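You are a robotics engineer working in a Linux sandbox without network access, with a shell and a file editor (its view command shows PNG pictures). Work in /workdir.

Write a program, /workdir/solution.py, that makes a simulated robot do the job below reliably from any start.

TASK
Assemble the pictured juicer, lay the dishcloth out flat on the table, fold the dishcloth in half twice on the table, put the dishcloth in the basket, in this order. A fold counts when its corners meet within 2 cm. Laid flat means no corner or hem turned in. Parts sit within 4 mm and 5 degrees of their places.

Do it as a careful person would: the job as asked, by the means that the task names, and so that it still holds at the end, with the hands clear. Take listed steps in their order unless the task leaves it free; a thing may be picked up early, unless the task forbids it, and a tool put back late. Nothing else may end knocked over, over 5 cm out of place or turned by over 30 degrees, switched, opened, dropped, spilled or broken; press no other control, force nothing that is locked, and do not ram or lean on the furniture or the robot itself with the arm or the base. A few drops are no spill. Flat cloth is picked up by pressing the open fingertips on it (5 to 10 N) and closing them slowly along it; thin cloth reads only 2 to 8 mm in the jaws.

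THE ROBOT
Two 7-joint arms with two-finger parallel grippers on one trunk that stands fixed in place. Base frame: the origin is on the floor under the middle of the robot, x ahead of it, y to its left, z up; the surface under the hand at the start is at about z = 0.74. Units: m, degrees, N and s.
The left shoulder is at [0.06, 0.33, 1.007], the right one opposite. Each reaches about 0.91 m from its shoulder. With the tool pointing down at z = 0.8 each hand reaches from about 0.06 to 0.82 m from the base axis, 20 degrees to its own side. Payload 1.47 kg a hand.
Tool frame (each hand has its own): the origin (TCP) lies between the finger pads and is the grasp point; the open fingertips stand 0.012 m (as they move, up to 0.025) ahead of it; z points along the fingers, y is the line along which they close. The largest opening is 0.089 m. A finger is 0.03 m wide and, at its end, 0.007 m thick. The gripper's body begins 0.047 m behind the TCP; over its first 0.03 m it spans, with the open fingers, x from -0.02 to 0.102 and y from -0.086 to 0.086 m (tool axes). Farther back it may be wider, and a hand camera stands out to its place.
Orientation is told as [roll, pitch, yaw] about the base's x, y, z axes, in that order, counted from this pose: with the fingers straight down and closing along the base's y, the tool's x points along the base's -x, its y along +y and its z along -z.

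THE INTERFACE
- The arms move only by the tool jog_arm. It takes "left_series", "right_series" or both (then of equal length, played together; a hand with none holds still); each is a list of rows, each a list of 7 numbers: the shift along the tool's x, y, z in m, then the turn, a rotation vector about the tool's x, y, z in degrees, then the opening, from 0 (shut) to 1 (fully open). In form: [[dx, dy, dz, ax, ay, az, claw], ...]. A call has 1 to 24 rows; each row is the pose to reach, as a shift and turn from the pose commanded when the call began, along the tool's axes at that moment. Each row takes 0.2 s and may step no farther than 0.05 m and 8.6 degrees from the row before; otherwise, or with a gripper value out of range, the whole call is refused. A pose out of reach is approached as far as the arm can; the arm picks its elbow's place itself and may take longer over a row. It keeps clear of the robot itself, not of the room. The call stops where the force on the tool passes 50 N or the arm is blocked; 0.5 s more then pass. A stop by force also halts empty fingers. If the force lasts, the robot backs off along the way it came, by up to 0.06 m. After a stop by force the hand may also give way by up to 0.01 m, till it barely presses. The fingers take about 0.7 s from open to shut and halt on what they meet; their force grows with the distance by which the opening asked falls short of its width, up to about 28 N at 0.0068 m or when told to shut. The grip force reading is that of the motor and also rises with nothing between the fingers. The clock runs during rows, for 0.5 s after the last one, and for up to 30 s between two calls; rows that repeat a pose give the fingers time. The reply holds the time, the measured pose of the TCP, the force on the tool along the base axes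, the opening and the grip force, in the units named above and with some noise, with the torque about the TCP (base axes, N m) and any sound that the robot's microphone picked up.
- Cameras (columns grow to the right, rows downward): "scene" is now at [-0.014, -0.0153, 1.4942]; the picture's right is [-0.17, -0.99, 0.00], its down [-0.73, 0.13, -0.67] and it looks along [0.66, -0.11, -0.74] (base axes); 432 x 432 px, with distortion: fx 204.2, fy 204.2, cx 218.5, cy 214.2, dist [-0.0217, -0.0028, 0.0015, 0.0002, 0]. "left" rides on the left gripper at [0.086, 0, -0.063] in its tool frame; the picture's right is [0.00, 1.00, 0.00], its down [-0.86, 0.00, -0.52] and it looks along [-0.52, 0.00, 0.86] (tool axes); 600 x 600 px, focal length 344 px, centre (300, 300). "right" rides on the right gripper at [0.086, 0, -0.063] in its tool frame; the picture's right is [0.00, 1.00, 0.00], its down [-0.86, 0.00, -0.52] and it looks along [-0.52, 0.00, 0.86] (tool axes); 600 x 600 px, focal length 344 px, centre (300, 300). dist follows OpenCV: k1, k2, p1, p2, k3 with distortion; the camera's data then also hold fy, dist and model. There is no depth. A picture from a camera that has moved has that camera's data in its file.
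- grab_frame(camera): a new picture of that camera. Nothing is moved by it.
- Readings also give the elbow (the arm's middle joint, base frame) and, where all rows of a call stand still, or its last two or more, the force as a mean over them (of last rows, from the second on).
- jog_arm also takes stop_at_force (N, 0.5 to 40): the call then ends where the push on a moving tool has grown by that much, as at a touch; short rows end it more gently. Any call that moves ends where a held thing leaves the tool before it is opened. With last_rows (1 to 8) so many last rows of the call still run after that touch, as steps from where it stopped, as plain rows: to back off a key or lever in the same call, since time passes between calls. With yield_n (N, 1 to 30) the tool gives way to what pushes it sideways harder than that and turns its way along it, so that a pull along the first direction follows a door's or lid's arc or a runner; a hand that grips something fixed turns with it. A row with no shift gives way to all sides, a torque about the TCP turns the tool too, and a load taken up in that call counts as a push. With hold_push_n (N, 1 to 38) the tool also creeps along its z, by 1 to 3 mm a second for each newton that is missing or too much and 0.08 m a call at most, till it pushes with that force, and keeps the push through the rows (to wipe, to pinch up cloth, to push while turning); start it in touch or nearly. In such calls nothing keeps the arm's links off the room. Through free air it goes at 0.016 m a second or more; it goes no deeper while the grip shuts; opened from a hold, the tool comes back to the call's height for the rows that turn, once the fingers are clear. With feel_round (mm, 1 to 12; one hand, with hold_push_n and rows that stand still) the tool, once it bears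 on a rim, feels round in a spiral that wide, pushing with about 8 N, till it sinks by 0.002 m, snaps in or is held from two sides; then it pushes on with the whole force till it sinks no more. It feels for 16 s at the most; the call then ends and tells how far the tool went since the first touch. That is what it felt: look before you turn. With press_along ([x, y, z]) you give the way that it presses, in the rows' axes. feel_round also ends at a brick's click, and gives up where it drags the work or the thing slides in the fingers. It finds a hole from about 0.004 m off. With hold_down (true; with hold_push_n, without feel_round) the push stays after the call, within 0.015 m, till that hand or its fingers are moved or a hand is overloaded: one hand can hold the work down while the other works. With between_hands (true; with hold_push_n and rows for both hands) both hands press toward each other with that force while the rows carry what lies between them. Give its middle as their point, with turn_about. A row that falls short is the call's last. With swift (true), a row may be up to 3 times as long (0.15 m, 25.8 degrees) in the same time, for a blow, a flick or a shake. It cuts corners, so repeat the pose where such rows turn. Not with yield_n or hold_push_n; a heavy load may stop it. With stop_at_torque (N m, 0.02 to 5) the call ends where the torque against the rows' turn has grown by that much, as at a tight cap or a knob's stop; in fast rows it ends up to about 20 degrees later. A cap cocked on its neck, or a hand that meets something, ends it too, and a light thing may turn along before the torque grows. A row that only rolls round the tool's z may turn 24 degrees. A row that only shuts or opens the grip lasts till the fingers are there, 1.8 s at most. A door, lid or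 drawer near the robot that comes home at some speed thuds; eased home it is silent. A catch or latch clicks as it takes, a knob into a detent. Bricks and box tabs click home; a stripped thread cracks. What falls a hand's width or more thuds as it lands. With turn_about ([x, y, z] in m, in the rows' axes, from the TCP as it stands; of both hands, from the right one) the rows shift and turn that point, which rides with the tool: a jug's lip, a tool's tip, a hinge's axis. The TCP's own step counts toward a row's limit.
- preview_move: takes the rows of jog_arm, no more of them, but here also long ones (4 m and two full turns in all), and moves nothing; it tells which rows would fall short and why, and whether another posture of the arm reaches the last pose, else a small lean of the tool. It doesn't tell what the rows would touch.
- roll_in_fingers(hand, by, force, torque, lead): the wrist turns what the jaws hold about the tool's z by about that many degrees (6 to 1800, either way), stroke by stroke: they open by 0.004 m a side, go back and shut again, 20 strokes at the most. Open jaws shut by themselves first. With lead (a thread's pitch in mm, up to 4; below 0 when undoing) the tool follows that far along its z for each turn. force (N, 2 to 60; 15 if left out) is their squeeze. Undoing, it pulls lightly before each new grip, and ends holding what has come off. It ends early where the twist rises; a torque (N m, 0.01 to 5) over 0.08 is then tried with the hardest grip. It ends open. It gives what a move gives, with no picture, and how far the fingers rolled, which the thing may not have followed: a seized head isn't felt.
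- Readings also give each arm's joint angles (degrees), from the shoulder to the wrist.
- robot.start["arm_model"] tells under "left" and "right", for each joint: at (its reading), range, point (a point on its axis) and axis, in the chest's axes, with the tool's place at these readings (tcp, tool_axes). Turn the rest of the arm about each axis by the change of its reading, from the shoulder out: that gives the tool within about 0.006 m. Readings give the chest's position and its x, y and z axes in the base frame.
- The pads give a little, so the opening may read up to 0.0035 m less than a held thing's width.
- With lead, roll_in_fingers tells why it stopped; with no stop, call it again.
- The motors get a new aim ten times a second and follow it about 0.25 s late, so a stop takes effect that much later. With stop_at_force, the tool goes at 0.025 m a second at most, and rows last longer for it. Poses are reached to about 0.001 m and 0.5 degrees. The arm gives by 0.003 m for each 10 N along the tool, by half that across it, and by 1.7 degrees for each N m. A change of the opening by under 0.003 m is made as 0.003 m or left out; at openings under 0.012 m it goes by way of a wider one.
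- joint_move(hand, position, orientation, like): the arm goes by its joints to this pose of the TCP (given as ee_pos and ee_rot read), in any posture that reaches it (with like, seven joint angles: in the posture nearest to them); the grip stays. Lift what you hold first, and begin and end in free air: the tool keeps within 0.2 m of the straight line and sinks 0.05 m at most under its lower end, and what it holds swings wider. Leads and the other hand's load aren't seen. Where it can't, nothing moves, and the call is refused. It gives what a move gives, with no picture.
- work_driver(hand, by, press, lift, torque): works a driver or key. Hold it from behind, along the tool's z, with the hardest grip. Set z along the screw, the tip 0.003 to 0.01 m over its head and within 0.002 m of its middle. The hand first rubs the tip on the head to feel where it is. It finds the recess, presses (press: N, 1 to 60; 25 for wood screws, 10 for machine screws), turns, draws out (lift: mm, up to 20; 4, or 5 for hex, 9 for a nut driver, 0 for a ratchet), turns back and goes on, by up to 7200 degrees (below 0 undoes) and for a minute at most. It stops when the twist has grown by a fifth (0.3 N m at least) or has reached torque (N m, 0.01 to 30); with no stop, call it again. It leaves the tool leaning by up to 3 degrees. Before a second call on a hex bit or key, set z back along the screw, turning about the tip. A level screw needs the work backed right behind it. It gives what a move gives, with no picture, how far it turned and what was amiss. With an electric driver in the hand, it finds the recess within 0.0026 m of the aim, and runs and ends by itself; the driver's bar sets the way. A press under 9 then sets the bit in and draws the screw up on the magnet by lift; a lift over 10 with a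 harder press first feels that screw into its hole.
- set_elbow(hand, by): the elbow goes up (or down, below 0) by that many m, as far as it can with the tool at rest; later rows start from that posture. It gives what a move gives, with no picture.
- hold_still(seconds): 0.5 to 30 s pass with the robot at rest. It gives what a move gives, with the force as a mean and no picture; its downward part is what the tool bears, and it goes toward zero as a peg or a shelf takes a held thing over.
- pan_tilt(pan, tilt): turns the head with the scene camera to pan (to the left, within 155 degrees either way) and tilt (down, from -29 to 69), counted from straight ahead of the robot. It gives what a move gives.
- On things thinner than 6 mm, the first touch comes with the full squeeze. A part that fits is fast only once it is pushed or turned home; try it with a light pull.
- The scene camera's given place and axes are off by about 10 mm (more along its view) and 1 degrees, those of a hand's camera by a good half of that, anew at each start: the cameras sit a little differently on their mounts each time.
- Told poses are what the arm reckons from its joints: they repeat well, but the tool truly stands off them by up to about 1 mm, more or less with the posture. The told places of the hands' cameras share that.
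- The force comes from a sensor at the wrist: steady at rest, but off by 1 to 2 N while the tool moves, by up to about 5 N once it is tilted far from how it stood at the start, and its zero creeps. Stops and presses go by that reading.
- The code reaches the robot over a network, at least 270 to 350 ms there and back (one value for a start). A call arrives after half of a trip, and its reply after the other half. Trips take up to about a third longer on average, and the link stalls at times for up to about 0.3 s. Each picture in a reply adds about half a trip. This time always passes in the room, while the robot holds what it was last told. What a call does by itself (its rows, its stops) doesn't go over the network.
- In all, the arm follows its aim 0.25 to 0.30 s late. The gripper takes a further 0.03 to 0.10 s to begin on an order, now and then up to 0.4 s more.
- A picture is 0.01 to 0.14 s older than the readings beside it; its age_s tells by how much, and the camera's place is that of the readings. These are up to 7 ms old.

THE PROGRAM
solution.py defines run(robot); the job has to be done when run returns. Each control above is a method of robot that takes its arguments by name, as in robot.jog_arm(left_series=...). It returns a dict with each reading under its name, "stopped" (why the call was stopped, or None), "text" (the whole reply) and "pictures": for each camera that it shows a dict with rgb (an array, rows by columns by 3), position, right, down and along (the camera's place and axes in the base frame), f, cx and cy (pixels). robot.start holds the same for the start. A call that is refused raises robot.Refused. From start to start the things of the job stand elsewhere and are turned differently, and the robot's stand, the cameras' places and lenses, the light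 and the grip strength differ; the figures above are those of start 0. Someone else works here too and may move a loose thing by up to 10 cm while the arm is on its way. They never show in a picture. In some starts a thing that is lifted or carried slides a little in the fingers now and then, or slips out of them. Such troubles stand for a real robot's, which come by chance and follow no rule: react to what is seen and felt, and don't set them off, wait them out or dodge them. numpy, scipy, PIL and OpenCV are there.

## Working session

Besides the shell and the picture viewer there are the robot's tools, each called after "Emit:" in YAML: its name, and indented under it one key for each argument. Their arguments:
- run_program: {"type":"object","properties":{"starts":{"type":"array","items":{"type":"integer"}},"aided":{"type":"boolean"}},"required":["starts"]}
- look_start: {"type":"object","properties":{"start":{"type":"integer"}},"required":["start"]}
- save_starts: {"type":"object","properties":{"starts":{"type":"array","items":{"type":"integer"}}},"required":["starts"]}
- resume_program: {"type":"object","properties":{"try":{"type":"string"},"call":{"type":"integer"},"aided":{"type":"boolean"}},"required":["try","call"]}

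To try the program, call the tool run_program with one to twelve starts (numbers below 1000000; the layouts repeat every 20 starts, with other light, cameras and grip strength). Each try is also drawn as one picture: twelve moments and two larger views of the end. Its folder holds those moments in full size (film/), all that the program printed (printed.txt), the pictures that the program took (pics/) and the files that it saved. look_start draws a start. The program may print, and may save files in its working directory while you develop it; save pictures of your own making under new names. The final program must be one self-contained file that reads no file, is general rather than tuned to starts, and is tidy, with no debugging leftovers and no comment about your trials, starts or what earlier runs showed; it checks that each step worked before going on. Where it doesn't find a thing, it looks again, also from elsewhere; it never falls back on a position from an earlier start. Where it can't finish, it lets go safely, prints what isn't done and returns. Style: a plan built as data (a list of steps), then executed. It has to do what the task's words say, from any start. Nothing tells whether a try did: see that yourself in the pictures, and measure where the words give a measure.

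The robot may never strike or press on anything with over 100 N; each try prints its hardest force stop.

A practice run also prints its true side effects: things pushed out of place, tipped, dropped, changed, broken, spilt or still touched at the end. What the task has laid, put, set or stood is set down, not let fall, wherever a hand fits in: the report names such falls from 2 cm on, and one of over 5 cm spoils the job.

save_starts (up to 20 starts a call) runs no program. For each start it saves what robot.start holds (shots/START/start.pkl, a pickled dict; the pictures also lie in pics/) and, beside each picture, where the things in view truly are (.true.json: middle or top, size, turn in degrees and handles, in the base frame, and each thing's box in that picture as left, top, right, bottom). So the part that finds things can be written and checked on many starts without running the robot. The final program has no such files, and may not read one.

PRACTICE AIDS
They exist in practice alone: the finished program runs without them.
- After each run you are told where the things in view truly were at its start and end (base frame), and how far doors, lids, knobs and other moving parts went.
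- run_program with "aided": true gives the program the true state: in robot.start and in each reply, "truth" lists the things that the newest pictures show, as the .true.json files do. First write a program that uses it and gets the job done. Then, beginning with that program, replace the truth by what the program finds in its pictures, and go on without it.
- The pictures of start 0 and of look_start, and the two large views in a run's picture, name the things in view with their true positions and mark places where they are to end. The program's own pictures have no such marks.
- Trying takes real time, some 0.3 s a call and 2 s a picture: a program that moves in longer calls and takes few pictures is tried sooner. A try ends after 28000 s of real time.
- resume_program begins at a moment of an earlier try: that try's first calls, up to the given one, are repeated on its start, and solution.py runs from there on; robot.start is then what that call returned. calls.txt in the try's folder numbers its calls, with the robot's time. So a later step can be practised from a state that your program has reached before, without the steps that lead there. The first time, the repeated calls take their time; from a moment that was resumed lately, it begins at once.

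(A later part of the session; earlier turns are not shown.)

```bash
cd /workdir; cat src/e_cloth.py
```

```text
# ---------------------------------------------------------------- handling the cloth

PINCH_OPENING = 0.042
PINCH_FORCE = 8
PINCH_PITCHES = (0, 6, -6, 12, -12, 18, -18)
HEM_DEPTH = -0.005
TOP_LAYER_DEPTH = 0.014
CORNER_INSETS = (0.011, 0.024, 0.04, 0.055)
JUICER_SHAPE = ((0.095, TABLE + 0.11), (0.068, TABLE + 0.15), (0.03, TABLE + 0.18))
SHELF_FRONT = 0.27
HANG_HEIGHT = TABLE + 0.39
CLEAR_OF_ARMS = 0.25
TRAILS = {"left": ((0.15, -0.27), (0.15, -0.03)), "right": ((0.15, -0.43), (0.15, -0.03))}
RIDGE_INSET = 0.016
RIDGE_RISE = ((-0.03, 0.056), (-0.06, 0.104), (-0.09, 0.136), (-0.12, 0.147))
RIDGE_FALL = ((-0.075, 0.13), (-0.035, 0.102), (-0.005, 0.065), (0.015, 0.028), (0.025, 0.012))
SLIDE_OPENING = 0.05
SLIDE_INSET = 0.095
BESIDE_BASE = -0.53
OVERHANG = 0.027
SCOOP_DEPTH = 0.021
SCOOP_LEAN = 45
SCOOP_PATH = ((-0.06, 0.03), (-0.06, -0.04), (-0.007, -0.04), (-0.006, 0.0))
STOW_LEANS = (4, 30)
STOW_PLACE = 0.74
STOW_YAW = -100
RIM_OPENING = 0.034


@dataclass(frozen=True)
class Pinch:
    """The open hand's pose on the cloth, and how it shifts as the fingers shut."""
    tool: np.ndarray
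    draw: np.ndarray


def hem_pinch(hem, inward, yaw, depth, lean, pitch):
    """A pinch that draws the outer finger in from `depth` inside a hem, at a yaw near the given one."""
    yaw += wrap(bearing(across(inward)) - yaw, 180)
    tool = tips_at(hem + (depth + PINCH_OPENING / 2) * inward, TABLE + FINGER_WIDTH / 2 * abs(toward(pitch)[1]),
                   yaw, pitch * toward(yaw) + lean * inward, PINCH_OPENING)
    return Pinch(tool, PINCH_OPENING / 2 * inward)


def tips_of(tool, opening=0.0):
    """A tool's pose, moved to the middle between its fingertips."""
    return tool + np.r_[tip_ahead(opening) * axes_of(tool)[:, 2], 0, 0, 0]


def laying_curve(drop, room, power=1.4):
    """How far back and how high a hand passes so that hanging cloth comes to lie behind it.

    What `room` there is beyond the cloth's `drop` goes into drawing it along, first and last.
    """
    angles, last = np.linspace(0, math.pi / 2, 15), np.clip((room - drop) / 2, 0, 0.025)
    run = min(room, drop)
    curve = np.c_[last + run * (1 - np.sin(angles) ** (2 / power)), (drop - 0.02) * np.cos(angles) ** (2 / power)]
    return np.vstack([(room, curve[0, 1]), curve, (0, 0)])


class Cloth:
    """The dishcloth, its basket, and both hands' work on them."""

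    def __init__(self, body, juicer):
        self.body, self.juicer = body, juicer
        self.outline = self.basket = self.basket_home = self.edge = self.end = None
        self.pinches, self.tried, self.perch, self.depth = {}, [], 0.0, HEM_DEPTH

    # Looking

    def search(self):
        """Find the cloth, the basket and the table's near right corner from high above."""
        self.body.park("left")
        views = survey(self.body, "right", CLOTH_SURVEY)
        self.basket = find_basket(views, (0.75, -0.3), (0.22, 0.25))
        self.basket_home = self.basket_home or self.basket
        self.edge, self.end = table_corner(views)
        log("table", self.edge, self.end)
        self.outline = Outline(views, (0.45, -0.3), step=0.002)

    def views_of(self, xy, *stations):
        """Pictures by the right hand from stations (shift, slant), with the left hand out of the way."""
        if self.body.aim["left"][1] < 0.3:
            self.body.park("left")
        tools = [viewpoint(np.r_[xy + shift, TABLE], 0.46, 180, slant) for shift, slant in stations]
        return self.body.survey("right", map(self.body.arms["right"].nearest, tools))

    def look(self):
        """Measure the cloth's outline from two sides; look farther afield if it is not to be seen."""
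        for _ in range(3):
            views = self.views_of(self.outline.centre, ((-0.1, -0.08), 15), ((-0.1, 0.08), 31))
            try:
                self.outline = Outline(views, self.outline.centre)
            except Trouble:
                self.search()
                continue
            log("look", SPY.outline(self.outline))
            if self.outline.whole:
                return self.outline
        raise Trouble("the dishcloth is not to be seen as a whole")

    def corner_below(self, hand, corner):
        """A corner as the hovering hand sees it."""
        seen = Outline([self.body.look(hand)], corner.place, half=0.1).same_as(corner)
        log("below", hand, corner.place, seen is not corner and (seen.place, round(seen.quality, 2)), SPY.cloth())
        return seen

    # Pinching

    def clearance(self, tool, opening):
        """The hand's distance from the juicer, the basket's wall and the shelf at the table's end."""
        points = hand_points(tool, opening)
        radial = np.linalg.norm(points[:, :2] - self.juicer.seen[STAND].foot[:2], axis=1)
        gaps = [np.maximum(radial - radius, points[:, 2] - top) for radius, top in JUICER_SHAPE]
        gaps.append(np.maximum(abs(self.basket.distance(points[:, :2]) + 0.008) - 0.008,
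                               points[:, 2] - BASKET_RIM - 0.005))
        gaps.append(np.maximum(points[:, 1] - self.end + 0.01, self.edge + SHELF_FRONT - points[:, 0]))
        return float(np.min(gaps))

    def plan_corner(self, hand, corner, yaw, deeper=0.0, lean=2):
        """A pinch with room and reach on that side of a corner which runs along the yaw, or None."""
        arm = self.body.arms[hand]
        hem, side = sorted((corner.onward, corner.backward), key=lambda way: -abs(way @ toward(yaw)))
        inward = across(hem) * np.sign(across(hem) @ side)
        for extra, inset, pitch in itertools.product((0, 0.01, 0.02), CORNER_INSETS, PINCH_PITCHES):
            if pitch * toward(yaw) @ hem > 0:
                inset += 0.01  # The fingertips touch with that edge alone which is next to the corner.
            pinch = hem_pinch(corner.place + inset * hem, inward, yaw, self.depth + deeper + extra, lean, pitch)
            if (not arm.strain(pinch.tool) and not arm.strain(shifted(pinch.tool, z=0.08))
                    and self.clearance(pinch.tool, PINCH_OPENING) > 0.004 and self.body.reaches(hand, pinch.tool)):
                return pinch
        return None

    def hover(self, hand, tool, opening=PINCH_OPENING, elbow_out=0.0):
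        body, level = self.body, self.juicer.level()
        above = body.arms[hand].nearest(at_height(tool, level + 0.05))
        if elbow_out and body.arms[hand].solve(above, elbow_out=elbow_out) is not None:
            body.swing(hand, above, elbow_out)
        body.travel(hand, shifted(tool, z=0.08), level, opening)

    def pinch(self, pinches):
        """Press the open fingertips on the cloth and shut them slowly; tell whether they all hold it."""
        body, shares = self.body, np.r_[np.zeros(7), np.linspace(0, 1, 12)]
        self.pinches.update(pinches)
        body.follow({hand: [shifted(pinch.tool, z=0.04), shifted(pinch.tool, z=0.012)]
                     for hand, pinch in pinches.items()}, step=0.02)
        body.follow({hand: [np.r_[shifted(body.aim[hand], share * pinch.draw), (1 - share) * PINCH_OPENING]
                            for share in shares] for hand, pinch in pinches.items()},
                    wait=2, hold_push_n=PINCH_FORCE, press_along=(-UP @ axes_of(body.aim[min(pinches)])).tolist())
        self.perch = max(body.tool(hand)[2] - pinch.tool[2] for hand, pinch in pinches.items())
        for _ in range(2):
            if not body.follow({hand: [np.r_[shifted(pinch.tool, pinch.draw, 0.012), 0]]
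                                for hand, pinch in pinches.items()}, wait=1):
                break
        log("pinched", [(hand, body.width(hand)) for hand in pinches], SPY.cloth())
        if all(map(self.holds, pinches)):
            return True
        body.follow({hand: [np.r_[body.aim[hand], PINCH_OPENING]] for hand in pinches}, wait=3)
        body.follow({hand: [shifted(pinch.tool, z=0.08)] for hand, pinch in pinches.items()})
        return False

    def holds(self, hand):
        return self.body.opening[hand] == 0 and 0.0007 < self.body.width(hand) < 0.02

    def take_corner(self, hand, corner, yaw, elbow_out=0.0):
        """Look at a corner from close by and pinch it; try deeper, or leaning if a finger rested on a ridge."""
        self.hover(hand, self.plan_corner(hand, corner, yaw).tool, elbow_out=elbow_out)
        deeper, lean = 0.0, 2
        for _ in range(3):
            corner = self.corner_below(hand, corner)
            pinch = self.plan_corner(hand, corner, yaw, deeper, lean)
            if not pinch:
                break
            if self.pinch({hand: pinch}):
                return
            if self.perch > 0.004:
                lean = min(lean + math.degrees(self.perch / PINCH_OPENING), 16)
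            else:
                deeper, lean = deeper + 0.007, 2
        raise Trouble(f"the {hand} hand has not got hold of the dishcloth")

    # Carrying

    def tips(self, hand):
        return tips_of(self.body.aim[hand])

    def holding_pose(self, hand, tips):
        return self.body.arms[hand].leaning(tips[:2], tips[2], tips[5], tips[3:5])

    def carry(self, ways, **options):
        """Lead the fingertips that hold the cloth through poses."""
        tools = {hand: [self.holding_pose(hand, tips) for tips in way] for hand, way in ways.items()}
        self.body.follow(tools, **options)
        stopped = str(self.body.reading["stopped"])
        if not all(map(self.holds, ways)) or "left the tool" in stopped:
            raise Trouble("the dishcloth has slipped from a hand")
        miss = max(length(self.body.tool(hand)[:3] - way[-1][:3]) for hand, way in tools.items())
        if "blocked" in stopped or "passed its limit" in stopped or (miss > 0.03 and "stop_at_force" not in options):
            raise Trouble("a hand is held up with the dishcloth")

    def hem_ways(self, span, direction, middles):
        """Both hands' ways as they hold a hem that runs in a direction; one behind the other, they lean apart."""
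        ways = {"left": [], "right": []}
        for *middle, z in middles:
            apart = ramp(direction, -90, -20) * ramp(z, TABLE + 0.06, TABLE + 0.28)
            near, far = (middle + side * span / 2 * toward(direction) for side in (-1, 1))
            ways["left"].append(pose(near, z, direction + 180, (0, -60 * apart * ramp(-near[1], 0.02, 0.35))))
            ways["right"].append(pose(far, z, direction + 180, (15 * apart, 30 * apart)))
        return ways

    def smooth_out(self, outwards):
        """Let go by pressing on the table and pushing the hem outward with the leading finger."""
        body, shares = self.body, np.r_[np.zeros(4), np.linspace(0, 1, 12)]
        body.follow({hand: [np.r_[shifted(body.aim[hand], opening / 2 * way), opening]
                            for opening in shares * PINCH_OPENING] for hand, way in outwards.items()},
                    wait=1, hold_push_n=4)
        body.follow({hand: [shifted(body.aim[hand], z=0.06)] for hand in outwards}, step=0.015)
        log("released", SPY.cloth())

    def let_go(self, ways, opening, stroke=0.0):
        """Open with the trailing finger still, so that what was held tips over, and stroke that flat."""
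        body = self.body
        body.follow({hand: [np.r_[shifted(body.aim[hand], shift * way), opening]
                            for shift in (opening / 2, opening / 2 + stroke)] for hand, way in ways.items()}, step=0.004)
        body.follow({hand: [shifted(body.aim[hand], z=0.06)] for hand in ways}, step=0.02)
        log("released", SPY.cloth())

    def outward(self, hand):
        """Where the side of the hand is that was outside the hem as it pinched."""
        pinch = self.pinches[hand]
        return -toward(bearing(pinch.draw) + self.body.aim[hand][5] - pinch.tool[5])

    def put_down(self):
        """Trail what a hand still holds onto the table, and let go of it."""
        body, keeper = self.body, next(filter(self.holds, reversed(HANDS)), None)
        for hand in HANDS:
            if hand != keeper:
                body.grip(hand, max(body.opening[hand], PINCH_OPENING))
                body.park(hand)
        if keeper:
            if self.tips(keeper)[2] > TABLE + 0.1:
                self.trail(keeper)
            self.lead(keeper, pose(self.tips(keeper), TABLE + 0.008, body.aim[keeper][5]))
            body.grip(keeper, PINCH_OPENING)
            body.move(keeper, shifted(body.aim[keeper], z=0.06), step=0.02)
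        log("released", SPY.cloth())

    def recover(self):
        """Let go of the cloth and see how it lies."""
        self.put_down()
        self.look()

    def lead(self, hand, *way):
        """Lead one hand's fingertips through poses, or as near to them as it gets."""
        self.body.move(hand, *(self.body.arms[hand].nearest(self.holding_pose(hand, tips)) for tips in way), step=0.03)

    def trail(self, hand):
        """Draw the cloth that hangs from one hand out on the table."""
        start, end = (self.place() + shift for shift in TRAILS[hand])
        yaw, way = self.body.aim[hand][5], unit(end - start)
        self.lead(hand, *(pose(end - back * way, TABLE + 0.008 + up, yaw)
                          for back, up in laying_curve(0.4, length(end - start))))

    # Spreading

    def place(self):
        """The near left corner of the place where the cloth is to lie."""
        return np.array([max(self.edge + 0.012, CLEAR_OF_ARMS), min(self.juicer.seen[STAND].foot[1] - 0.125, -0.04)])

    def can_take(self, hem):
        """Whether both hands reach their spots, with the left one clear of the right arm."""
        yaw = bearing(hem.left.place - hem.right.place)
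        left, right = (spot.place - self.body.arms["right"].points[0, :2] for spot in (hem.left, hem.right))
        return (length(left) > 0.2 and left @ across(unit(right)) > 0.055
                and self.plan_corner("left", hem.left, yaw) and self.plan_corner("right", hem.right, yaw))

    def best_hem(self):
        """The two spots that most surely share a hem and that the hands can take, or None."""
        choices = []
        for hem, merit in self.outline.likely_hems():
            places, apart = np.r_[hem.left.place, hem.right.place], length(hem.left.place - hem.right.place)
            merit *= hem.left.quality * hem.right.quality * ramp(apart, 0.19, 0.22) * ramp(apart, 0.415, 0.402)
            choices.append((merit * 0.5 ** sum(length(places - each) < 0.06 for each in self.tried), hem))
        for merit, hem in sorted(choices, key=lambda choice: -choice[0]):
            if merit > 0.02 and self.can_take(hem):
                log("side", round(merit, 3), hem.left.place, hem.left.sense, hem.right.place, hem.right.sense, hem.share, hem.long)
                self.tried.append(np.r_[hem.left.place, hem.right.place])
                return hem
        return None

    def span(self):
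        return length(self.tips("right")[:3] - self.tips("left")[:3])

    def tension(self):
        """How hard the hem pulls the hands together."""
        self.body.reading = self.body.robot.hold_still(seconds=0.5)
< truncated lines 299-380 >
...aw) < 7:
                return
            log("nudge", goal)
            ends = [pose(each.centre - (BASKET_SIZE[1] / 2 - 0.004) * toward(each.yaw + 90), BASKET_RIM - 0.014,
                         each.yaw + 180) for each in (self.basket, goal)]
            lean = max((self.holding_pose("right", tips)[3:5] for tips in ends), key=length)
            start, end = (tips_at(tips, tips[2], tips[5], lean) for tips in ends)
            self.hover("right", start, RIM_OPENING)
            if not body.move("right", shifted(start, z=0.03), start, stop_at_force=6):
                body.grip("right", 0, rows=4)
                log("rim", body.width("right"))
                body.move("right", *np.linspace(start, end, 9), step=0.006)
                body.grip("right", RIM_OPENING, rows=3)
            body.move("right", shifted(body.aim["right"], z=0.06))
            self.look_at_basket()

    def make_room(self):
        """Look at the basket, and slide it back as far as it stands where the cloth is to be worked."""
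        self.check_basket()
        lack = max(self.place()[0] + CLOTH_SIZE[1] + 0.04, self.edge + CLOTH_SIZE[0] + 0.012) - self.basket.front()
        if lack > 0.014:
            self.move_basket(replace(self.basket, centre=self.basket.centre + (lack + 0.004, 0)))

    def iron(self, spot, way):
        """Hold the cloth down at a spot with one finger, and stroke it some way with the other."""
        tools = [tips_at(spot, TABLE + 0.001, bearing(way) + side) for side in (90, 270)]
        for tool in sorted(tools, key=lambda tool: abs(self.body.arms["right"].roll(tool))):
            stroked = shifted(tool, PINCH_OPENING / 2 * way)
            if (min(self.clearance(tool, 0.0), self.clearance(stroked, PINCH_OPENING)) > 0.004
                    and self.body.reaches("right", tool, stroked)):
                self.hover("right", tool, 0.0)
                self.body.move("right", shifted(tool, z=0.008), step=0.02)
                return self.smooth_out({"right": way})

    def is_flat(self):
        """Whether the cloth was last seen flat, and where the hands can fold it."""
        outline, middle = self.outline, self.place() + CLOTH_SIZE[::-1] / (2, -2)
        return (outline.fills(CLOTH_SIZE, 0.0095, 0.011, 0.0088) and outline.points[:, 0].min() > self.edge - 0.012
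                and abs(outline.askew) < 20 and length(outline.centre - middle) < 0.08 and self.ridge_pinches())

    def iron_corners(self):
        """If the cloth lies flat but for curled corners, stroke those outward and look again."""
        if self.outline.fills(CLOTH_SIZE, 0.012, 0.011, 0.03) and self.outline.curls():
            for corner, way, cut in self.outline.curls():
                log("iron", corner, cut)
                self.iron(corner - min(2 * cut + 0.014, 0.05) * way, way)
            self.look()

    def spread(self):
        """Shake the cloth out until it is seen to lie flat.

        The far long hem is preferred: laid down at the near side, it is turned over and can be stroked flat.
        Where that gets nowhere, the cloth lies double; then its top layer is taken, in the end by one hand.
        """
        stalls, openness = 0, 0.0
        for count in range(14):
            self.make_room()
            self.look()
            self.iron_corners()
            if self.is_flat():
                return
            stalled = abs(self.outline.openness - openness) < 0.05 and openness < 0.7
            stalls, openness = (stalls + 1) % 3 * stalled, self.outline.openness
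            self.depth = TOP_LAYER_DEPTH if stalls else HEM_DEPTH
            hem = self.outline.far_hem(0.03 + 0.012 * ((count + 2) % 3))
            log("far", stalls, hem and (hem.left.place, hem.right.place, hem.share, bool(self.can_take(hem))))
            if not (hem and self.can_take(hem)):
                hem = stalls < 2 and self.best_hem()
            try:
                self.shake_out(hem) if hem else self.draw_out()
            except Trouble:
                log("SLIP", sys.exc_info()[1])
                self.put_down()
        raise Trouble("the dishcloth does not lie flat")

    # Folding

    def ridge_pinches(self):
        """Pinches at both ends of the flat cloth's middle line; none unless there is room for them."""
        left, right = self.outline.ends(toward(-90))
        along = unit(right - left)
        tools = {hand: tips_at(spot, TABLE, bearing(-along), opening=PINCH_OPENING)
                 for hand, spot in (("right", right - RIDGE_INSET * along), ("left", left + RIDGE_INSET * along))}
        if all(self.clearance(tool, PINCH_OPENING) > 0.004 and self.body.reaches(hand, tool)
               for hand, tool in tools.items()):
            return {hand: Pinch(tool, np.zeros(2)) for hand, tool in tools.items()}
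        return {}

    def fold_lengthwise(self):
        """Pinch up the middle line with both hands, let the halves hang and lay them down together."""
        pinches = self.ridge_pinches()
        yaw = pinches["right"].tool[5]
        away = toward(yaw - 90)
        for hand, pinch in pinches.items():
            self.hover(hand, pinch.tool)
            if not self.outline.shows_in(self.body.look(hand)):
                raise Trouble("the dishcloth has moved")
        if not self.pinch(pinches):
            raise Trouble("the hands have not got hold of the dishcloth")
        for path, step, wait in ((RIDGE_RISE, 0.02, 5), (RIDGE_FALL, 0.0495, 1)):
            self.carry({hand: [pose(pinch.tool[:2] + out * away, TABLE + up, yaw) for out, up in path]
                        for hand, pinch in pinches.items()}, step=step, wait=wait)
            log("ridge", SPY.cloth())
        self.let_go(dict.fromkeys(HANDS, away), 0.03, 0.026)
        self.look()
        if not self.is_strip():
            raise Trouble("the corners of the first fold do not meet")

    def is_strip(self):
        """Whether the cloth was last seen neatly folded once, lying either way."""
        measures = np.array([CLOTH_SIZE / (1, 2), (0.018, 0.014), (0.012, 0.009)])
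        return self.outline.fills(*measures, 0.024) or self.outline.fills(*measures[:, ::-1], 0.024)

    def slide(self, end, way, goal, goal_way):
        """Press on the folded cloth behind an end that points some way, and lead that end to a goal."""
        body, path = self.body, []
        start, stop = end - SLIDE_INSET * way, goal - SLIDE_INSET * goal_way
        twist = wrap(bearing(goal_way) - bearing(way))
        tool = tips_at(start, TABLE + 0.004, 90 + wrap(bearing(goal_way), 180) - twist, opening=SLIDE_OPENING)
        self.hover("right", tool, SLIDE_OPENING)
        if not self.outline.shows_in(body.look("right")):
            raise Trouble("the dishcloth has moved")
        for share in np.linspace(0, 1, 9)[1:]:
            place = start + share * (stop - start)
            rim = place + (self.outline.points - start) @ turn(-share * twist * UP)[:2, :2]
            back = sum(self.basket.distance(rim - (each, 0)).min() < 0.003 for each in np.arange(10) * 0.003) * 0.003
            path.append(pose(place - start - (back, 0), 0, share * twist))
        body.move("right", shifted(tool, z=0.008), step=0.02)
        body.move("right", body.aim["right"], wait=9, hold_push_n=4)
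        body.move("right", *(body.aim["right"] + shift for shift in path), step=0.012, hold_push_n=4)
        body.move("right", shifted(body.aim["right"], z=0.06))
        log("slid", SPY.cloth())

    def lane(self):
        """Where the folded cloth is to meet the table's edge, beside the base, and the way that it runs from there."""
        brink = np.array([self.edge, max(BESIDE_BASE, self.end + 0.083)])
        return brink, unit((CLOTH_SIZE[0], max(brink[1], self.end + 0.11) - brink[1]))

    def is_in_lane(self):
        """Whether the strip was last seen straight, with one end at the table's edge."""
        if not self.outline.fills(CLOTH_SIZE[::-1] / (2, 1), 0.016, 0.012, 0.024):
            return False
        (tail, head), (brink, way) = self.outline.ends(toward(180)), self.lane()
        return length(head - brink) < 0.05 and unit(tail - head) @ way > 0.98

    def turn_to_edge(self):
        """Lead the strip's right end to the table's edge, and then its other end straight behind that."""
        brink, way = self.lane()
        if length(self.outline.sides[0]) > CLOTH_SIZE[1] or length(self.outline.ends(-way)[1] - brink) > 0.05:
            tail, head = self.outline.ends(toward(-90) if length(self.outline.sides[0]) > CLOTH_SIZE[1] else -way)
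            self.slide(head, unit(head - tail), brink - 0.018 * way, -way)
            self.outline.centre = brink + (CLOTH_SIZE[0] / 2, 0.03)
            self.look()
        for _ in range(3):
            far_right, far_left = (corner.place for corner in self.outline.quad[2:])
            self.slide((far_left + far_right) / 2, across(unit(far_right - far_left)),
                       brink + (CLOTH_SIZE[0] - 0.012) * way, way)
            self.look()
            if self.is_in_lane():
                return
        raise Trouble("the dishcloth does not lie straight at the table's edge")

    def jut_out(self):
        """Pull the near end over the table's edge, in the lane if it is far off that; tell where the ends are then."""
        (tail, head), (brink, onward) = self.outline.ends(toward(180)), self.lane()
        way = unit(head - tail)
        meets = head + way * (self.edge - head[0]) / way[0]
        if -0.03 < meets[1] - brink[1] < 0.012 and -way @ onward > 0.98:
            brink, onward = meets, -way
        log("jut", tail, head, meets, brink)
        self.slide(head, way, brink - OVERHANG * onward, -onward)
        return brink + (length(head - tail) - OVERHANG) * onward, brink - OVERHANG * onward

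    def scoop(self, tail, head):
        """Take the end that juts out between the fingers, from below and above; tell how deep they hold it."""
        body, inward = self.body, unit(tail - head)
        brink = head + inward * (self.edge - head[0]) / inward[0]

        def jaws(low, opening):
            onward, up = low + opening / 2 * toward(SCOOP_LEAN)
            return np.r_[tips_at(brink + onward * inward, TABLE + up, bearing(inward) + 90, SCOOP_LEAN * inward,
                                 opening), opening]

        way = [jaws(low, 0.085) for low in SCOOP_PATH]
        body.travel("right", way[0][:6], TABLE + 0.16, 0.085)
        SPY.snap()
        if body.move("right", *way[1:], step=0.012):
            body.move("right", *way[1::-1], step=0.012)
            raise Trouble("the right hand is held up at the table's edge")
        body.move("right", *(jaws(SCOOP_PATH[-1], opening) for opening in np.linspace(0.085, 0, 10)), wait=3)
        log("scooped", body.width("right"), SPY.cloth())
        SPY.snap()
        if not self.holds("right"):
            raise Trouble("the right hand has not got hold of the dishcloth")
        return length(brink - head) + SCOOP_PATH[-1][0]

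    def fold_across(self):
        """Take one end at the table's edge and lay it over onto the other."""
        tail, head = self.jut_out()
        depth, inward = self.scoop(tail, head), unit(tail - head)
        start = self.tips("right")
        end = pose(tail - (depth + 0.003) * inward, TABLE + 0.01, start[5], -15 * inward)
        self.carry({"right": [shifted(start + share * (end - start), z=0.12 * math.sin(share * math.pi) ** 0.8)
                              for share in (1 - np.cos(np.linspace(0, 3.14, 15)[1:])) / 2]}, step=0.02, wait=1)
        log("over", SPY.cloth())
        SPY.snap()
        self.let_go({"right": inward}, PINCH_OPENING)
        SPY.snap()
        self.outline.centre = (3 * tail + head) / 4
        self.look()
        if not self.is_packet():
            raise Trouble("the corners of the second fold do not meet")

    def is_packet(self):
        """Whether the cloth was last seen neatly folded twice, and clear of the basket."""
        return (self.outline.fills(CLOTH_SIZE[::-1] / 2, (0.014, 0.016), (0.014, 0.009), 0.02)
                and self.basket.distance(self.outline.points).min() > 0)

    # Stowing

    def basket_way(self, depth):
        """Poses that trail the hanging cloth over the basket's left end, pitched no more than the reach needs.

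        The fingers lean toward the cloth's free end, so that its layers are bent little and keep together.
        """
        drop, arm = CLOTH_SIZE[0] / 2 - depth, self.body.arms["right"]
        for pitch in range(0, 27, 3):
            lengthwise, way = (toward(self.basket.yaw + angle) for angle in (0, 0.55 * pitch))
            end = self.basket.centre + (0.08 - depth) * lengthwise - (pitch / 2000, 0)
            hang = drop * toward(pitch)[0] + CLOTH_SIZE[1] / 4 * toward(pitch)[1]
            poses = [pose(end - back * way, BASKET_FLOOR + 0.015 + up, bearing(way) + 270,
                          pitch * across(way) - np.interp(up, (0, 0.13), STOW_LEANS) * lengthwise)
                     for back, up in laying_curve(hang + 0.004, 0.2)]
            if not any(arm.strain(tips_at(tips, tips[2], tips[5], tips[3:5])) for tips in poses[9:]):
                break
        log("basket way", pitch, 1)
        return [shifted(poses[0], z=0.045), *poses], way

    def fetch_basket(self):
        """Look at the basket, and draw it near and straight enough for the hand to work in it."""
        self.check_basket()
        x, y = self.basket.centre
        self.move_basket(Basket(np.array([min(x, STOW_PLACE), y]), min(self.basket.yaw, STOW_YAW)))

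    def return_basket(self):
        """Slide the basket back to where it belongs."""
        self.move_basket(self.basket_home)
        if length(self.basket.centre - self.basket_home.centre) > 0.04 or abs(self.basket.yaw - self.basket_home.yaw) > 24:
            raise Trouble("the basket does not stand in its place")

    def stow(self):
        """Take the folded cloth by its creased end and lay it in the basket, trailing it over the rim."""
        laying, way = self.basket_way(self.scoop(*self.jut_out()))
        start, rise = self.tips("right"), laying[0][2] - TABLE
        lifting = [pose(start[:2] + (back, 0), start[2] + up, start[5], start[3:5] * (1 - up / rise))
                   for back, up in laying_curve(rise, 0.13)[::-1]]
        self.carry({"right": [*lifting, laying[0]]}, step=0.02, wait=3)
        log("over", SPY.cloth())
        SPY.snap()
        self.carry({"right": laying[1:]}, step=0.03)
        log("laid", SPY.cloth())
        SPY.snap()
        self.let_go({"right": way}, 0.03, 0.01)
        SPY.snap()
        self.outline = Outline(self.check_basket(), self.basket.centre, z=BASKET_FLOOR + 0.003)
        log("look", SPY.outline(self.outline))
        log("stowed", self.basket.distance(self.outline.points).max(), self.outline.fills(CLOTH_SIZE / 2, 1, 1, 1))
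        if self.basket.distance(self.outline.points).max() > 0.01:
            raise Trouble("the dishcloth is not in the basket")
```

```bash
cd /workdir; cat src/d_outline.py; cat src/f_plan.py
```

```text
# ---------------------------------------------------------------- finding the cloth and the basket

CLOTH_SIZE = np.array([0.396, 0.294])
BASKET_SIZE = np.array([0.264, 0.214])
BASKET_FLOOR = TABLE + 0.005
BASKET_RIM = TABLE + 0.04
SPACING = 0.002


@dataclass(frozen=True)
class Corner:
    """A vertex of an outline, the ways that its sides run, and how true a corner it looks.

    With a sense, it is a plain spot of a hem, and its ways lead along the hem and into the cloth.
    """
    place: np.ndarray
    onward: np.ndarray
    backward: np.ndarray
    quality: float
    sense: int = 0


@dataclass(frozen=True)
class Hem:
    """Spots of one hem for the two hands; of what is not between them, `share` lies beyond the left one."""
    left: Corner
    right: Corner
    share: float
    long: bool


def flawless(*flaws):
    return 1 / (1 + sum(flaw ** 2 for flaw in flaws))


class Outline:
    """The cloth's outline on the table, counter-clockwise, as all the views agree on it."""

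    def __init__(self, views, centre, half=0.42, step=0.001, z=TABLE + 0.002):
        grid = Map(centre, half, step)
        reds = np.array([grid.of(view, view.colours["red"], z) for view in views])
        shown = np.array([grid.of(view, view.unhidden, z) for view in views]) > 0.9
        anywhere = (reds * shown).max(0)
        everywhere = np.where(shown, reds, 1).min(0) * shown.any(0)
        mask = (cv2.GaussianBlur(everywhere, (0, 0), 1.0) > 0.5).astype(np.uint8)
        contours = cv2.findContours(mask, cv2.RETR_EXTERNAL, cv2.CHAIN_APPROX_NONE)[0]
        contour = max(contours, key=cv2.contourArea, default=np.zeros((1, 1, 2), np.int32))
        self.openness = cv2.contourArea(contour) * step ** 2 / CLOTH_SIZE.prod()
        if self.openness < 0.025:
            raise Trouble("the dishcloth is not to be seen")
        cells = contour[:, 0, ::-1]
        self.whole = bool(cv2.erode(shown.any(0).astype(np.uint8), np.ones((7, 7)))[tuple(cells.T)].all())
        parallax = cv2.distanceTransform((anywhere > 0.5).astype(np.uint8), cv2.DIST_L2, 3)
        points = np.c_[grid.origin + step * cells, step * parallax[tuple(cells.T)]]
        points = gaussian_filter1d(points, 1.5, axis=0, mode="wrap")
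        run = np.r_[0, np.cumsum(np.linalg.norm(np.diff(points[:, :2], axis=0), axis=1))]
        even = np.column_stack([np.interp(np.arange(0, run[-1], SPACING), run, column) for column in points.T])
        self.points, self.raised = even[:, :2], even[:, 2]
        (x, y), _, angle = cv2.minAreaRect(self.points.astype(np.float32))
        self.centre, self.askew = np.array([x, y]), wrap(angle, 90)

    def index_of(self, place):
        return int(np.argmin(np.linalg.norm(self.points - place, axis=1)))

    def side(self, index, sense):
        """The line through the next points in one sense: its middle, way, bend and height."""
        near = (index + sense * np.arange(3, 19)) % len(self.points)
        middle = self.points[near].mean(0)
        _, spread, axes = np.linalg.svd(self.points[near] - middle)
        way = axes[0] * np.sign(axes[0] @ (middle - self.points[index]))
        return middle, way, spread[1] / 4, self.raised[near].mean()

    def corner(self, index):
        """Fit a corner to the outline on both sides of one of its points."""
        (first, second), (onward, backward), bends, heights = zip(self.side(index, 1), self.side(index, -1))
        skew = wrap(bearing(backward) - bearing(onward) - 90)
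        place = first + onward * np.linalg.lstsq(np.c_[onward, -backward], second - first)[0][0]
        blunt = np.linalg.norm(self.points - place, axis=1).min()
        return Corner(place if blunt < 0.005 else self.points[index], onward, backward,
                      flawless(skew / 20, sum(bends) / 0.002, blunt / 0.006, sum(heights) / 0.014))

    def hem_spot(self, index, sense):
        _, way, bend, height = self.side(index, sense)
        return Corner(self.points[index], way, sense * across(way), flawless(bend / 0.001, height / 0.004), sense)

    def hem_from(self, corner, sense):
        """Spots along the outline from a corner, as far as it keeps its direction."""
        start, last = self.index_of(corner.place), corner.onward if sense > 0 else corner.backward
        for count in range(20, int(CLOTH_SIZE[0] / SPACING), 5):
            spot = self.hem_spot((start + sense * count) % len(self.points), -sense)
            if -spot.onward @ last < 0.95 or -spot.onward @ unit(spot.place - corner.place) < 0.85:
                return
            last = -spot.onward
            yield spot

    def far_hem(self, inset):
        """Spots of the far long hem, clear of its corners and of a flap at the left; None unless it lies open."""
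        right, left = (corner.place for corner in self.quad[2:])
        lack = max(CLOTH_SIZE[0] - length(left - right), 0)
        if self.openness < 0.72 or lack > 0.065:
            return None
        along, aside = unit(left - right), max(inset, lack)
        return Hem(self.hem_spot(self.index_of(left - aside * along), -1),
                   self.hem_spot(self.index_of(right + inset * along), 1),
                   (aside + lack) / (aside + lack + inset), long=True)

    def hem_between(self, *spots):
        """The hem that two spots share; the rest of it lies beyond the one that is less of a corner."""
        left, right = sorted(spots, key=lambda spot: spot.place @ toward(-45))
        along, ends = unit(right.place - left.place), [(spot.quality * (not spot.sense)) ** 2 for spot in (left, right)]
        long = np.ptp(self.points @ across(along)) < 0.32 if self.openness > 0.6 else bearing(along) < -70
        return Hem(left, right, ends[1] / sum(ends), long)

    def likely_hems(self):
        """Stretches of the outline that may be hems, each with its merit."""
        for first, second in itertools.permutations(self.corners, 2):
            way = unit(second.place - first.place)
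            bulge = ((first.place - self.points) @ across(way)).max()
            facing = ramp(min(first.onward @ way, -second.backward @ way), 0.3, 0.8)
            yield self.hem_between(first, second), facing * ramp(bulge, 0.07, 0.02)
        for corner, sense in itertools.product(self.corners, (1, -1)):
            for spot in self.hem_from(corner, sense):
                yield self.hem_between(corner, spot), 0.35 * ramp(length(spot.place - corner.place), 0.05, 0.3)

    def same_as(self, corner):
        """This outline's corner or spot that matches one seen before, else that one itself."""
        if corner.sense:
            seen = self.hem_spot(self.index_of(corner.place), corner.sense)
        else:
            seen = min(self.corners, key=lambda each: length(each.place - corner.place))
        return seen if length(seen.place - corner.place) < 0.06 and seen.onward @ corner.onward > 0.6 else corner

    def shows_in(self, view):
        """Whether the cloth still lies as it did."""
        normals = np.gradient(self.points, axis=0)[:, ::-1] * (-1, 1) / SPACING
        rings = np.array([np.c_[self.points + aside * normals, np.full(len(normals), TABLE + 0.002)]
                          for aside in (0.007, -0.014)])
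        shown = view.sample(view.unhidden, rings).min(0) > 0.9
        inside, outside = view.sample(view.colours["red"], rings)[:, shown] > 0.5
        log("shows", shown.sum(), (inside & ~outside).mean())
        return (inside & ~outside).sum() >= 0.75 * shown.sum()

    @cached_property
    def corners(self):
        """The chief vertices of the outline's hull, counter-clockwise."""
        hull = sorted(cv2.convexHull(self.points.astype(np.float32), returnPoints=False).ravel())
        while len(hull) > 3:
            here = self.points[hull]
            before, after = np.roll(here, 1, 0) - here, np.roll(here, -1, 0) - here
            heights = (abs(before[:, 0] * after[:, 1] - before[:, 1] * after[:, 0])
                       / np.linalg.norm(after - before, axis=1))
            if heights.min() > 0.012:
                break
            del hull[np.argmin(heights)]
        return [max((self.corner((index + shift) % len(self.points)) for shift in range(-8, 9, 2)),
                    key=lambda corner: corner.quality) for index in hull]

    @cached_property
    def quad(self):
        """The corners at the near left, the near right, the far right and the far left."""
        return [max(self.corners, key=lambda corner: corner.place @ toward(self.askew + angle))
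                for angle in (135, 225, 315, 45)]

    @cached_property
    def frame(self):
        """Where the lines through its four sides meet, in the order of the quad."""
        corners, lines = [corner.place for corner in self.quad], []
        for start, end in zip(corners, corners[1:] + corners[:1]):
            side = end - start
            along, aside = ((self.points - start) @ np.c_[side, across(side)] / (side @ side + 1e-9)).T
            near = (abs(along - 0.5) < 0.42) & (abs(aside) * length(side) < 0.025)
            if near.sum() < 10 or length(side) < 0.08:
                raise Trouble("the dishcloth has lost its shape")
            slope, offset = np.polyfit(along[near], aside[near], 1)
            lines.append(np.cross(np.r_[start + offset * across(side), 1],
                                  np.r_[end + (offset + slope) * across(side), 1]))
        meets = np.cross(np.roll(lines, 1, 0), lines)
        return meets[:, :2] / meets[:, 2:]

    @cached_property
    def sides(self):
        return np.roll(self.frame, -1, 0) - self.frame

    @cached_property
    def cuts(self):
        """How far each corner of the frame lies from the outline."""
        return np.linalg.norm(self.points - self.frame[:, None], axis=2).min(1)

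    def curls(self):
        """The corners of the frame that it falls short of, their ways outward and what they lack."""
        return [(corner, unit(unit(self.sides[count - 1]) - unit(self.sides[count])), cut)
                for count, (corner, cut) in enumerate(zip(self.frame, self.cuts)) if cut > 0.007]

    def ends(self, way):
        """The middles of two opposite sides, the second of them this way."""
        middles = (self.frame + np.roll(self.frame, 1, 0)) / 2
        ahead = int(np.argmax((middles - self.centre) @ way / np.linalg.norm(middles - self.centre, axis=1)))
        return middles[ahead - 2], middles[ahead]

    def fills(self, size, under, over, stray):
        """Whether its frame has this size along y and x, give or take, and it strays no farther from that."""
        with suppress(Trouble):
            excess = np.linalg.norm(self.sides, axis=1).reshape(2, 2) - size
            depths = np.min([(self.points - corner) @ across(unit(side))
                             for corner, side in zip(self.frame, self.sides)], 0)
            log("frame", excess.ravel(), self.cuts, abs(depths).max().round(4))
            return (-np.array(under) < excess).all() and (excess < over).all() and max(*self.cuts, *abs(depths)) < stray
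        return False


@dataclass(frozen=True)
class Basket:
    centre: np.ndarray
    yaw: float

    def front(self):
        """The least x of its rim."""
        return self.centre[0] - (BASKET_SIZE / 2 - 0.02) @ abs(toward(self.yaw)) - 0.02

    def distance(self, xy):
        """How far points lie outside the rim; below zero, inside it."""
        local = (xy - self.centre) @ np.column_stack([toward(self.yaw), toward(self.yaw + 90)])
        beyond = abs(local) - BASKET_SIZE / 2 + 0.02
        return np.linalg.norm(np.maximum(beyond, 0), axis=-1) + np.minimum(beyond.max(-1), 0) - 0.02


def blend(grid, views, images, z):
    """The mean of what the views show on a grid."""
    shown = [grid.of(view, view.unhidden, z) > 0.99 for view in views]
    shown = [cv2.erode(each.astype(np.float32), np.ones((5, 5)))[..., None] for each in shown]
    return sum(each * np.atleast_3d(image) for each, image in zip(shown, images)) / (sum(shown) + 0.3)


def find_basket(views, centre, half, step=0.003):
    """The basket, by the edges of its rim and its golden colour."""
    grid, patch = Map(centre, np.add(half, 0.18), step), Map((0, 0), 0.18, step)
    edges = blend(grid, views, [edge_field(grid.of(view, view.light, BASKET_RIM), 0.04) for view in views],
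                  BASKET_RIM)
    wicker = blend(grid, views, [grid.of(view, view.colours["wicker"], BASKET_RIM) for view in views],
                   BASKET_RIM)[..., 0]
    found = []
    for yaw in range(-180, 0, 3):
        distance = Basket(np.zeros(2), yaw).distance(patch.xy).astype(np.float32)
        angle = 2 * np.arctan2(*np.gradient(distance))
        rim, inside, around = (zone.astype(np.float32) / zone.sum() for zone in (
            abs(distance + 0.004) < 0.006, abs(distance + 0.02) < 0.015, abs(distance - 0.025) < 0.01))
        score = (cv2.filter2D(edges[..., 0], -1, rim * np.cos(angle))
                 + cv2.filter2D(edges[..., 1], -1, rim * np.sin(angle))
                 + cv2.filter2D(wicker, -1, 0.5 * (inside - around)))
        found.append((float(score.max()), Basket(grid.peak(score), yaw)))
    score, basket = max(found, key=lambda each: each[0])
    log("basket", score, basket)
    if score < 0.3:
        raise Trouble("the basket is not to be seen")
    return basket


def table_corner(views):
    """The table's near edge and its right end: where along x and along y the bright top begins."""
    def brink(grid, axis):
        steps = [np.gradient(grid.of(view, view.light[..., 0].copy(), TABLE), axis=axis) for view in views]
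        profile = np.clip(blend(grid, views, steps, TABLE), -0.3, 0.3).sum((1 - axis, 2))
        return float(grid.origin[axis] + grid.step * np.argmax(profile))

    edge = brink(Map((0.3, -0.25), (0.18, 0.3), 0.002), 0)
    return edge, brink(Map((edge + 0.09, -0.7), (0.06, 0.15), 0.002), 1)


# ---------------------------------------------------------------- the plan

SETBACKS = 6


@dataclass(frozen=True)
class Step:
    """An action that raises Trouble unless it has worked, and how to recover from that.

    After a trouble, work goes on with the last step that finds things as it needs them.
    """
    goal: str
    action: Callable
    recover: Callable
    ready: Callable = lambda: True


def make_plan(body, juicer, cloth):
    return [
        Step("find the juicer's parts", juicer.search, juicer.put_back),
        Step("true up the left camera", juicer.true_up, juicer.put_back),
        *(Step(f"fit the {fitting.part.name}", partial(juicer.fit, fitting), juicer.put_back) for fitting in FITTINGS),
        Step("find the dishcloth and the basket", cloth.search, juicer.put_back),
        Step("lay the dishcloth out flat", cloth.spread, cloth.put_down),
        Step("fold the dishcloth once", cloth.fold_lengthwise, cloth.recover, cloth.is_flat),
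        Step("turn the dishcloth to the table's edge", cloth.turn_to_edge, cloth.recover, cloth.is_strip),
        Step("fold the dishcloth again", cloth.fold_across, cloth.recover, cloth.is_in_lane),
        Step("draw the basket near", cloth.fetch_basket, cloth.recover, cloth.is_packet),
        Step("put the dishcloth in the basket", cloth.stow, cloth.recover, cloth.is_packet),
        Step("slide the basket back", cloth.return_basket, cloth.put_down),
        Step("take the hands clear", partial(body.park, "right"), cloth.put_down),
    ]


def execute(plan, troubles):
    """Work through the steps; tell which are not done."""
    count, setbacks = 0, 0
    while count < len(plan) and setbacks <= SETBACKS:
        step = plan[count]
        try:
            log("STEP", step.goal)
            step.action()
            count += 1
        except troubles as trouble:
            print(f"could not {step.goal}: {trouble}")
            log("TROUBLE", trouble)
            setbacks += 1
            with suppress(*troubles):
                step.recover()
            while not plan[count].ready():
                count -= 1
    return [step.goal for step in plan[count:]]


def run(robot):
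    body = Body(robot)
    juicer = Juicer(body)
    undone = execute(make_plan(body, juicer, Cloth(body, juicer)), (Trouble, ValueError, robot.Refused))
    print("not done: " + "; ".join(undone) if undone else "done")
```

```bash
cd /workdir; sed -n 292,385p src/e_cloth.py
```

```text
    def span(self):
        return length(self.tips("right")[:3] - self.tips("left")[:3])

    def tension(self):
        """How hard the hem pulls the hands together."""
        self.body.reading = self.body.robot.hold_still(seconds=0.5)
        return (self.body.force("left") - self.body.force("right")) @ unit(
            self.tips("right")[:3] - self.tips("left")[:3]) / 2

    def hang(self, direction):
        """Lift the cloth by both hands and draw its hem taut; tell how far apart they are."""
        middle, span = np.r_[self.place() + (0.17, -0.12), HANG_HEIGHT], min(self.span() - 0.01, 0.3)
        gaps = self.basket.distance(self.outline.points)
        away = 0.06 * (gaps.min() < 0.01) * unit(self.outline.points[gaps.argmin()] - self.basket.centre)
        self.carry({hand: [at_height(shifted(self.tips(hand), away), TABLE + up) for up in (0.03, 0.1)] + way
                    for hand, way in self.hem_ways(span, direction, [middle]).items()}, step=0.03, wait=3)
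        slack = self.tension()
        log("hung", span, slack, SPY.cloth())
        for _ in range(5):
            self.carry(self.hem_ways(0.42, direction, [middle]), stop_at_force=3, step=0.01)
            pull = self.tension() - slack
            log("stretched", self.span(), pull, SPY.cloth())
            if pull > 1 or self.span() > 0.41:
                break
        return self.span() - pull / 600 - 0.002

    def shake_out(self, hem):
        """Take the cloth by two spots of a hem, let it hang and lay it down again."""
        direction = bearing(hem.right.place - hem.left.place)
        crowded = direction > -70 or not hem.long
        self.take_corner("right", hem.right, direction + 180, elbow_out=0.18 * crowded)
        if crowded:
            tips = self.tips("right")
            self.carry({"right": [pose(tips, TABLE + 0.03, tips[5], (0, 30 * ramp(tips[1] - self.end, 0.1, 0.25)))]})
        self.take_corner("left", hem.left, direction + 180)
        span, corner, flap = self.hang(np.clip(direction, -90, -20)), self.place(), PINCH_OPENING + self.depth
        if hem.long or span > 0.31:
            direction, way, (wide, long) = -90, toward(180), CLOTH_SIZE
        else:
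            direction, way, (long, wide) = 0, toward(90), CLOTH_SIZE
            corner = max(self.edge - 0.02, CLEAR_OF_ARMS), min(self.juicer.seen[STAND].foot[1] - 0.155, -0.04)
        middle = corner + (span / 2 + hem.share * (wide - span)) * toward(direction)
        end = np.r_[middle - flap * way, TABLE + 0.008]
        most = long + 0.05 if direction else min(long + 0.05, end[1] - self.end - 0.1)
        for room in np.arange(most, long - 0.15, -0.01):
            middles = [end + np.r_[-back * way, up] for back, up in laying_curve(long - flap, room)]
            ways = self.hem_ways(span, direction, [middles[0] + 0.04 * UP, *middles])
            if not self.body.arms["left"].strain(self.holding_pose("left", ways["left"][0])):
                break
        self.carry({hand: way[:1] for hand, way in ways.items()}, step=0.03, wait=4)
        log("over", room, SPY.cloth())
        self.carry({hand: way[1:] for hand, way in ways.items()}, step=0.045)
        log("laid", SPY.cloth())
        if direction and self.outward("right") @ way < 0:
            self.let_go(dict.fromkeys(HANDS, way), PINCH_OPENING, flap + 0.016)
        else:
            self.smooth_out(dict.fromkeys(HANDS, way))

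    def draw_out(self):
        """Lift the cloth with the right hand, by a corner if one can be had, and trail it onto the table."""
        for corner in sorted(self.outline.corners, key=lambda corner: -corner.quality):
            yaw = 180 + wrap(bearing(corner.onward), 180)
            if self.plan_corner("right", corner, yaw):
                log("draw", corner.place)
                self.take_corner("right", corner, yaw)
                self.carry({"right": [at_height(self.tips("right"), HANG_HEIGHT)]}, step=0.03)
                return self.put_down()
        raise Trouble("no corner of the dishcloth can be taken")

    def look_at_basket(self):
        views = self.views_of(self.basket.centre, ((0, -0.08), -10), ((0, 0.08), -15))
        self.basket = find_basket(views, self.basket.centre, 0.13)
        return views

    def check_basket(self):
        """Look at the basket; if somebody has moved it, it belongs there now."""
        last = self.basket
        views = self.look_at_basket()
        if length(self.basket.centre - last.centre) > 0.03:
            self.basket_home = replace(self.basket_home,
                                       centre=self.basket_home.centre + self.basket.centre - last.centre)
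        return views

    def move_basket(self, goal):
        """Take the basket by the near side of its rim and slide it, until it is seen in a new place."""
        body = self.body
        for _ in range(3):
            if length(self.basket.centre - goal.centre) < 0.014 and abs(self.basket.yaw - goal.yaw) < 7:
                return
            log("nudge", goal)
            ends = [pose(each.centre - (BASKET_SIZE[1] / 2 - 0.004) * toward(each.yaw + 90), BASKET_RIM - 0.014,
                         each.yaw + 180) for each in (self.basket, goal)]
            lean = max((self.holding_pose("right", tips)[3:5] for tips in ends), key=length)
```

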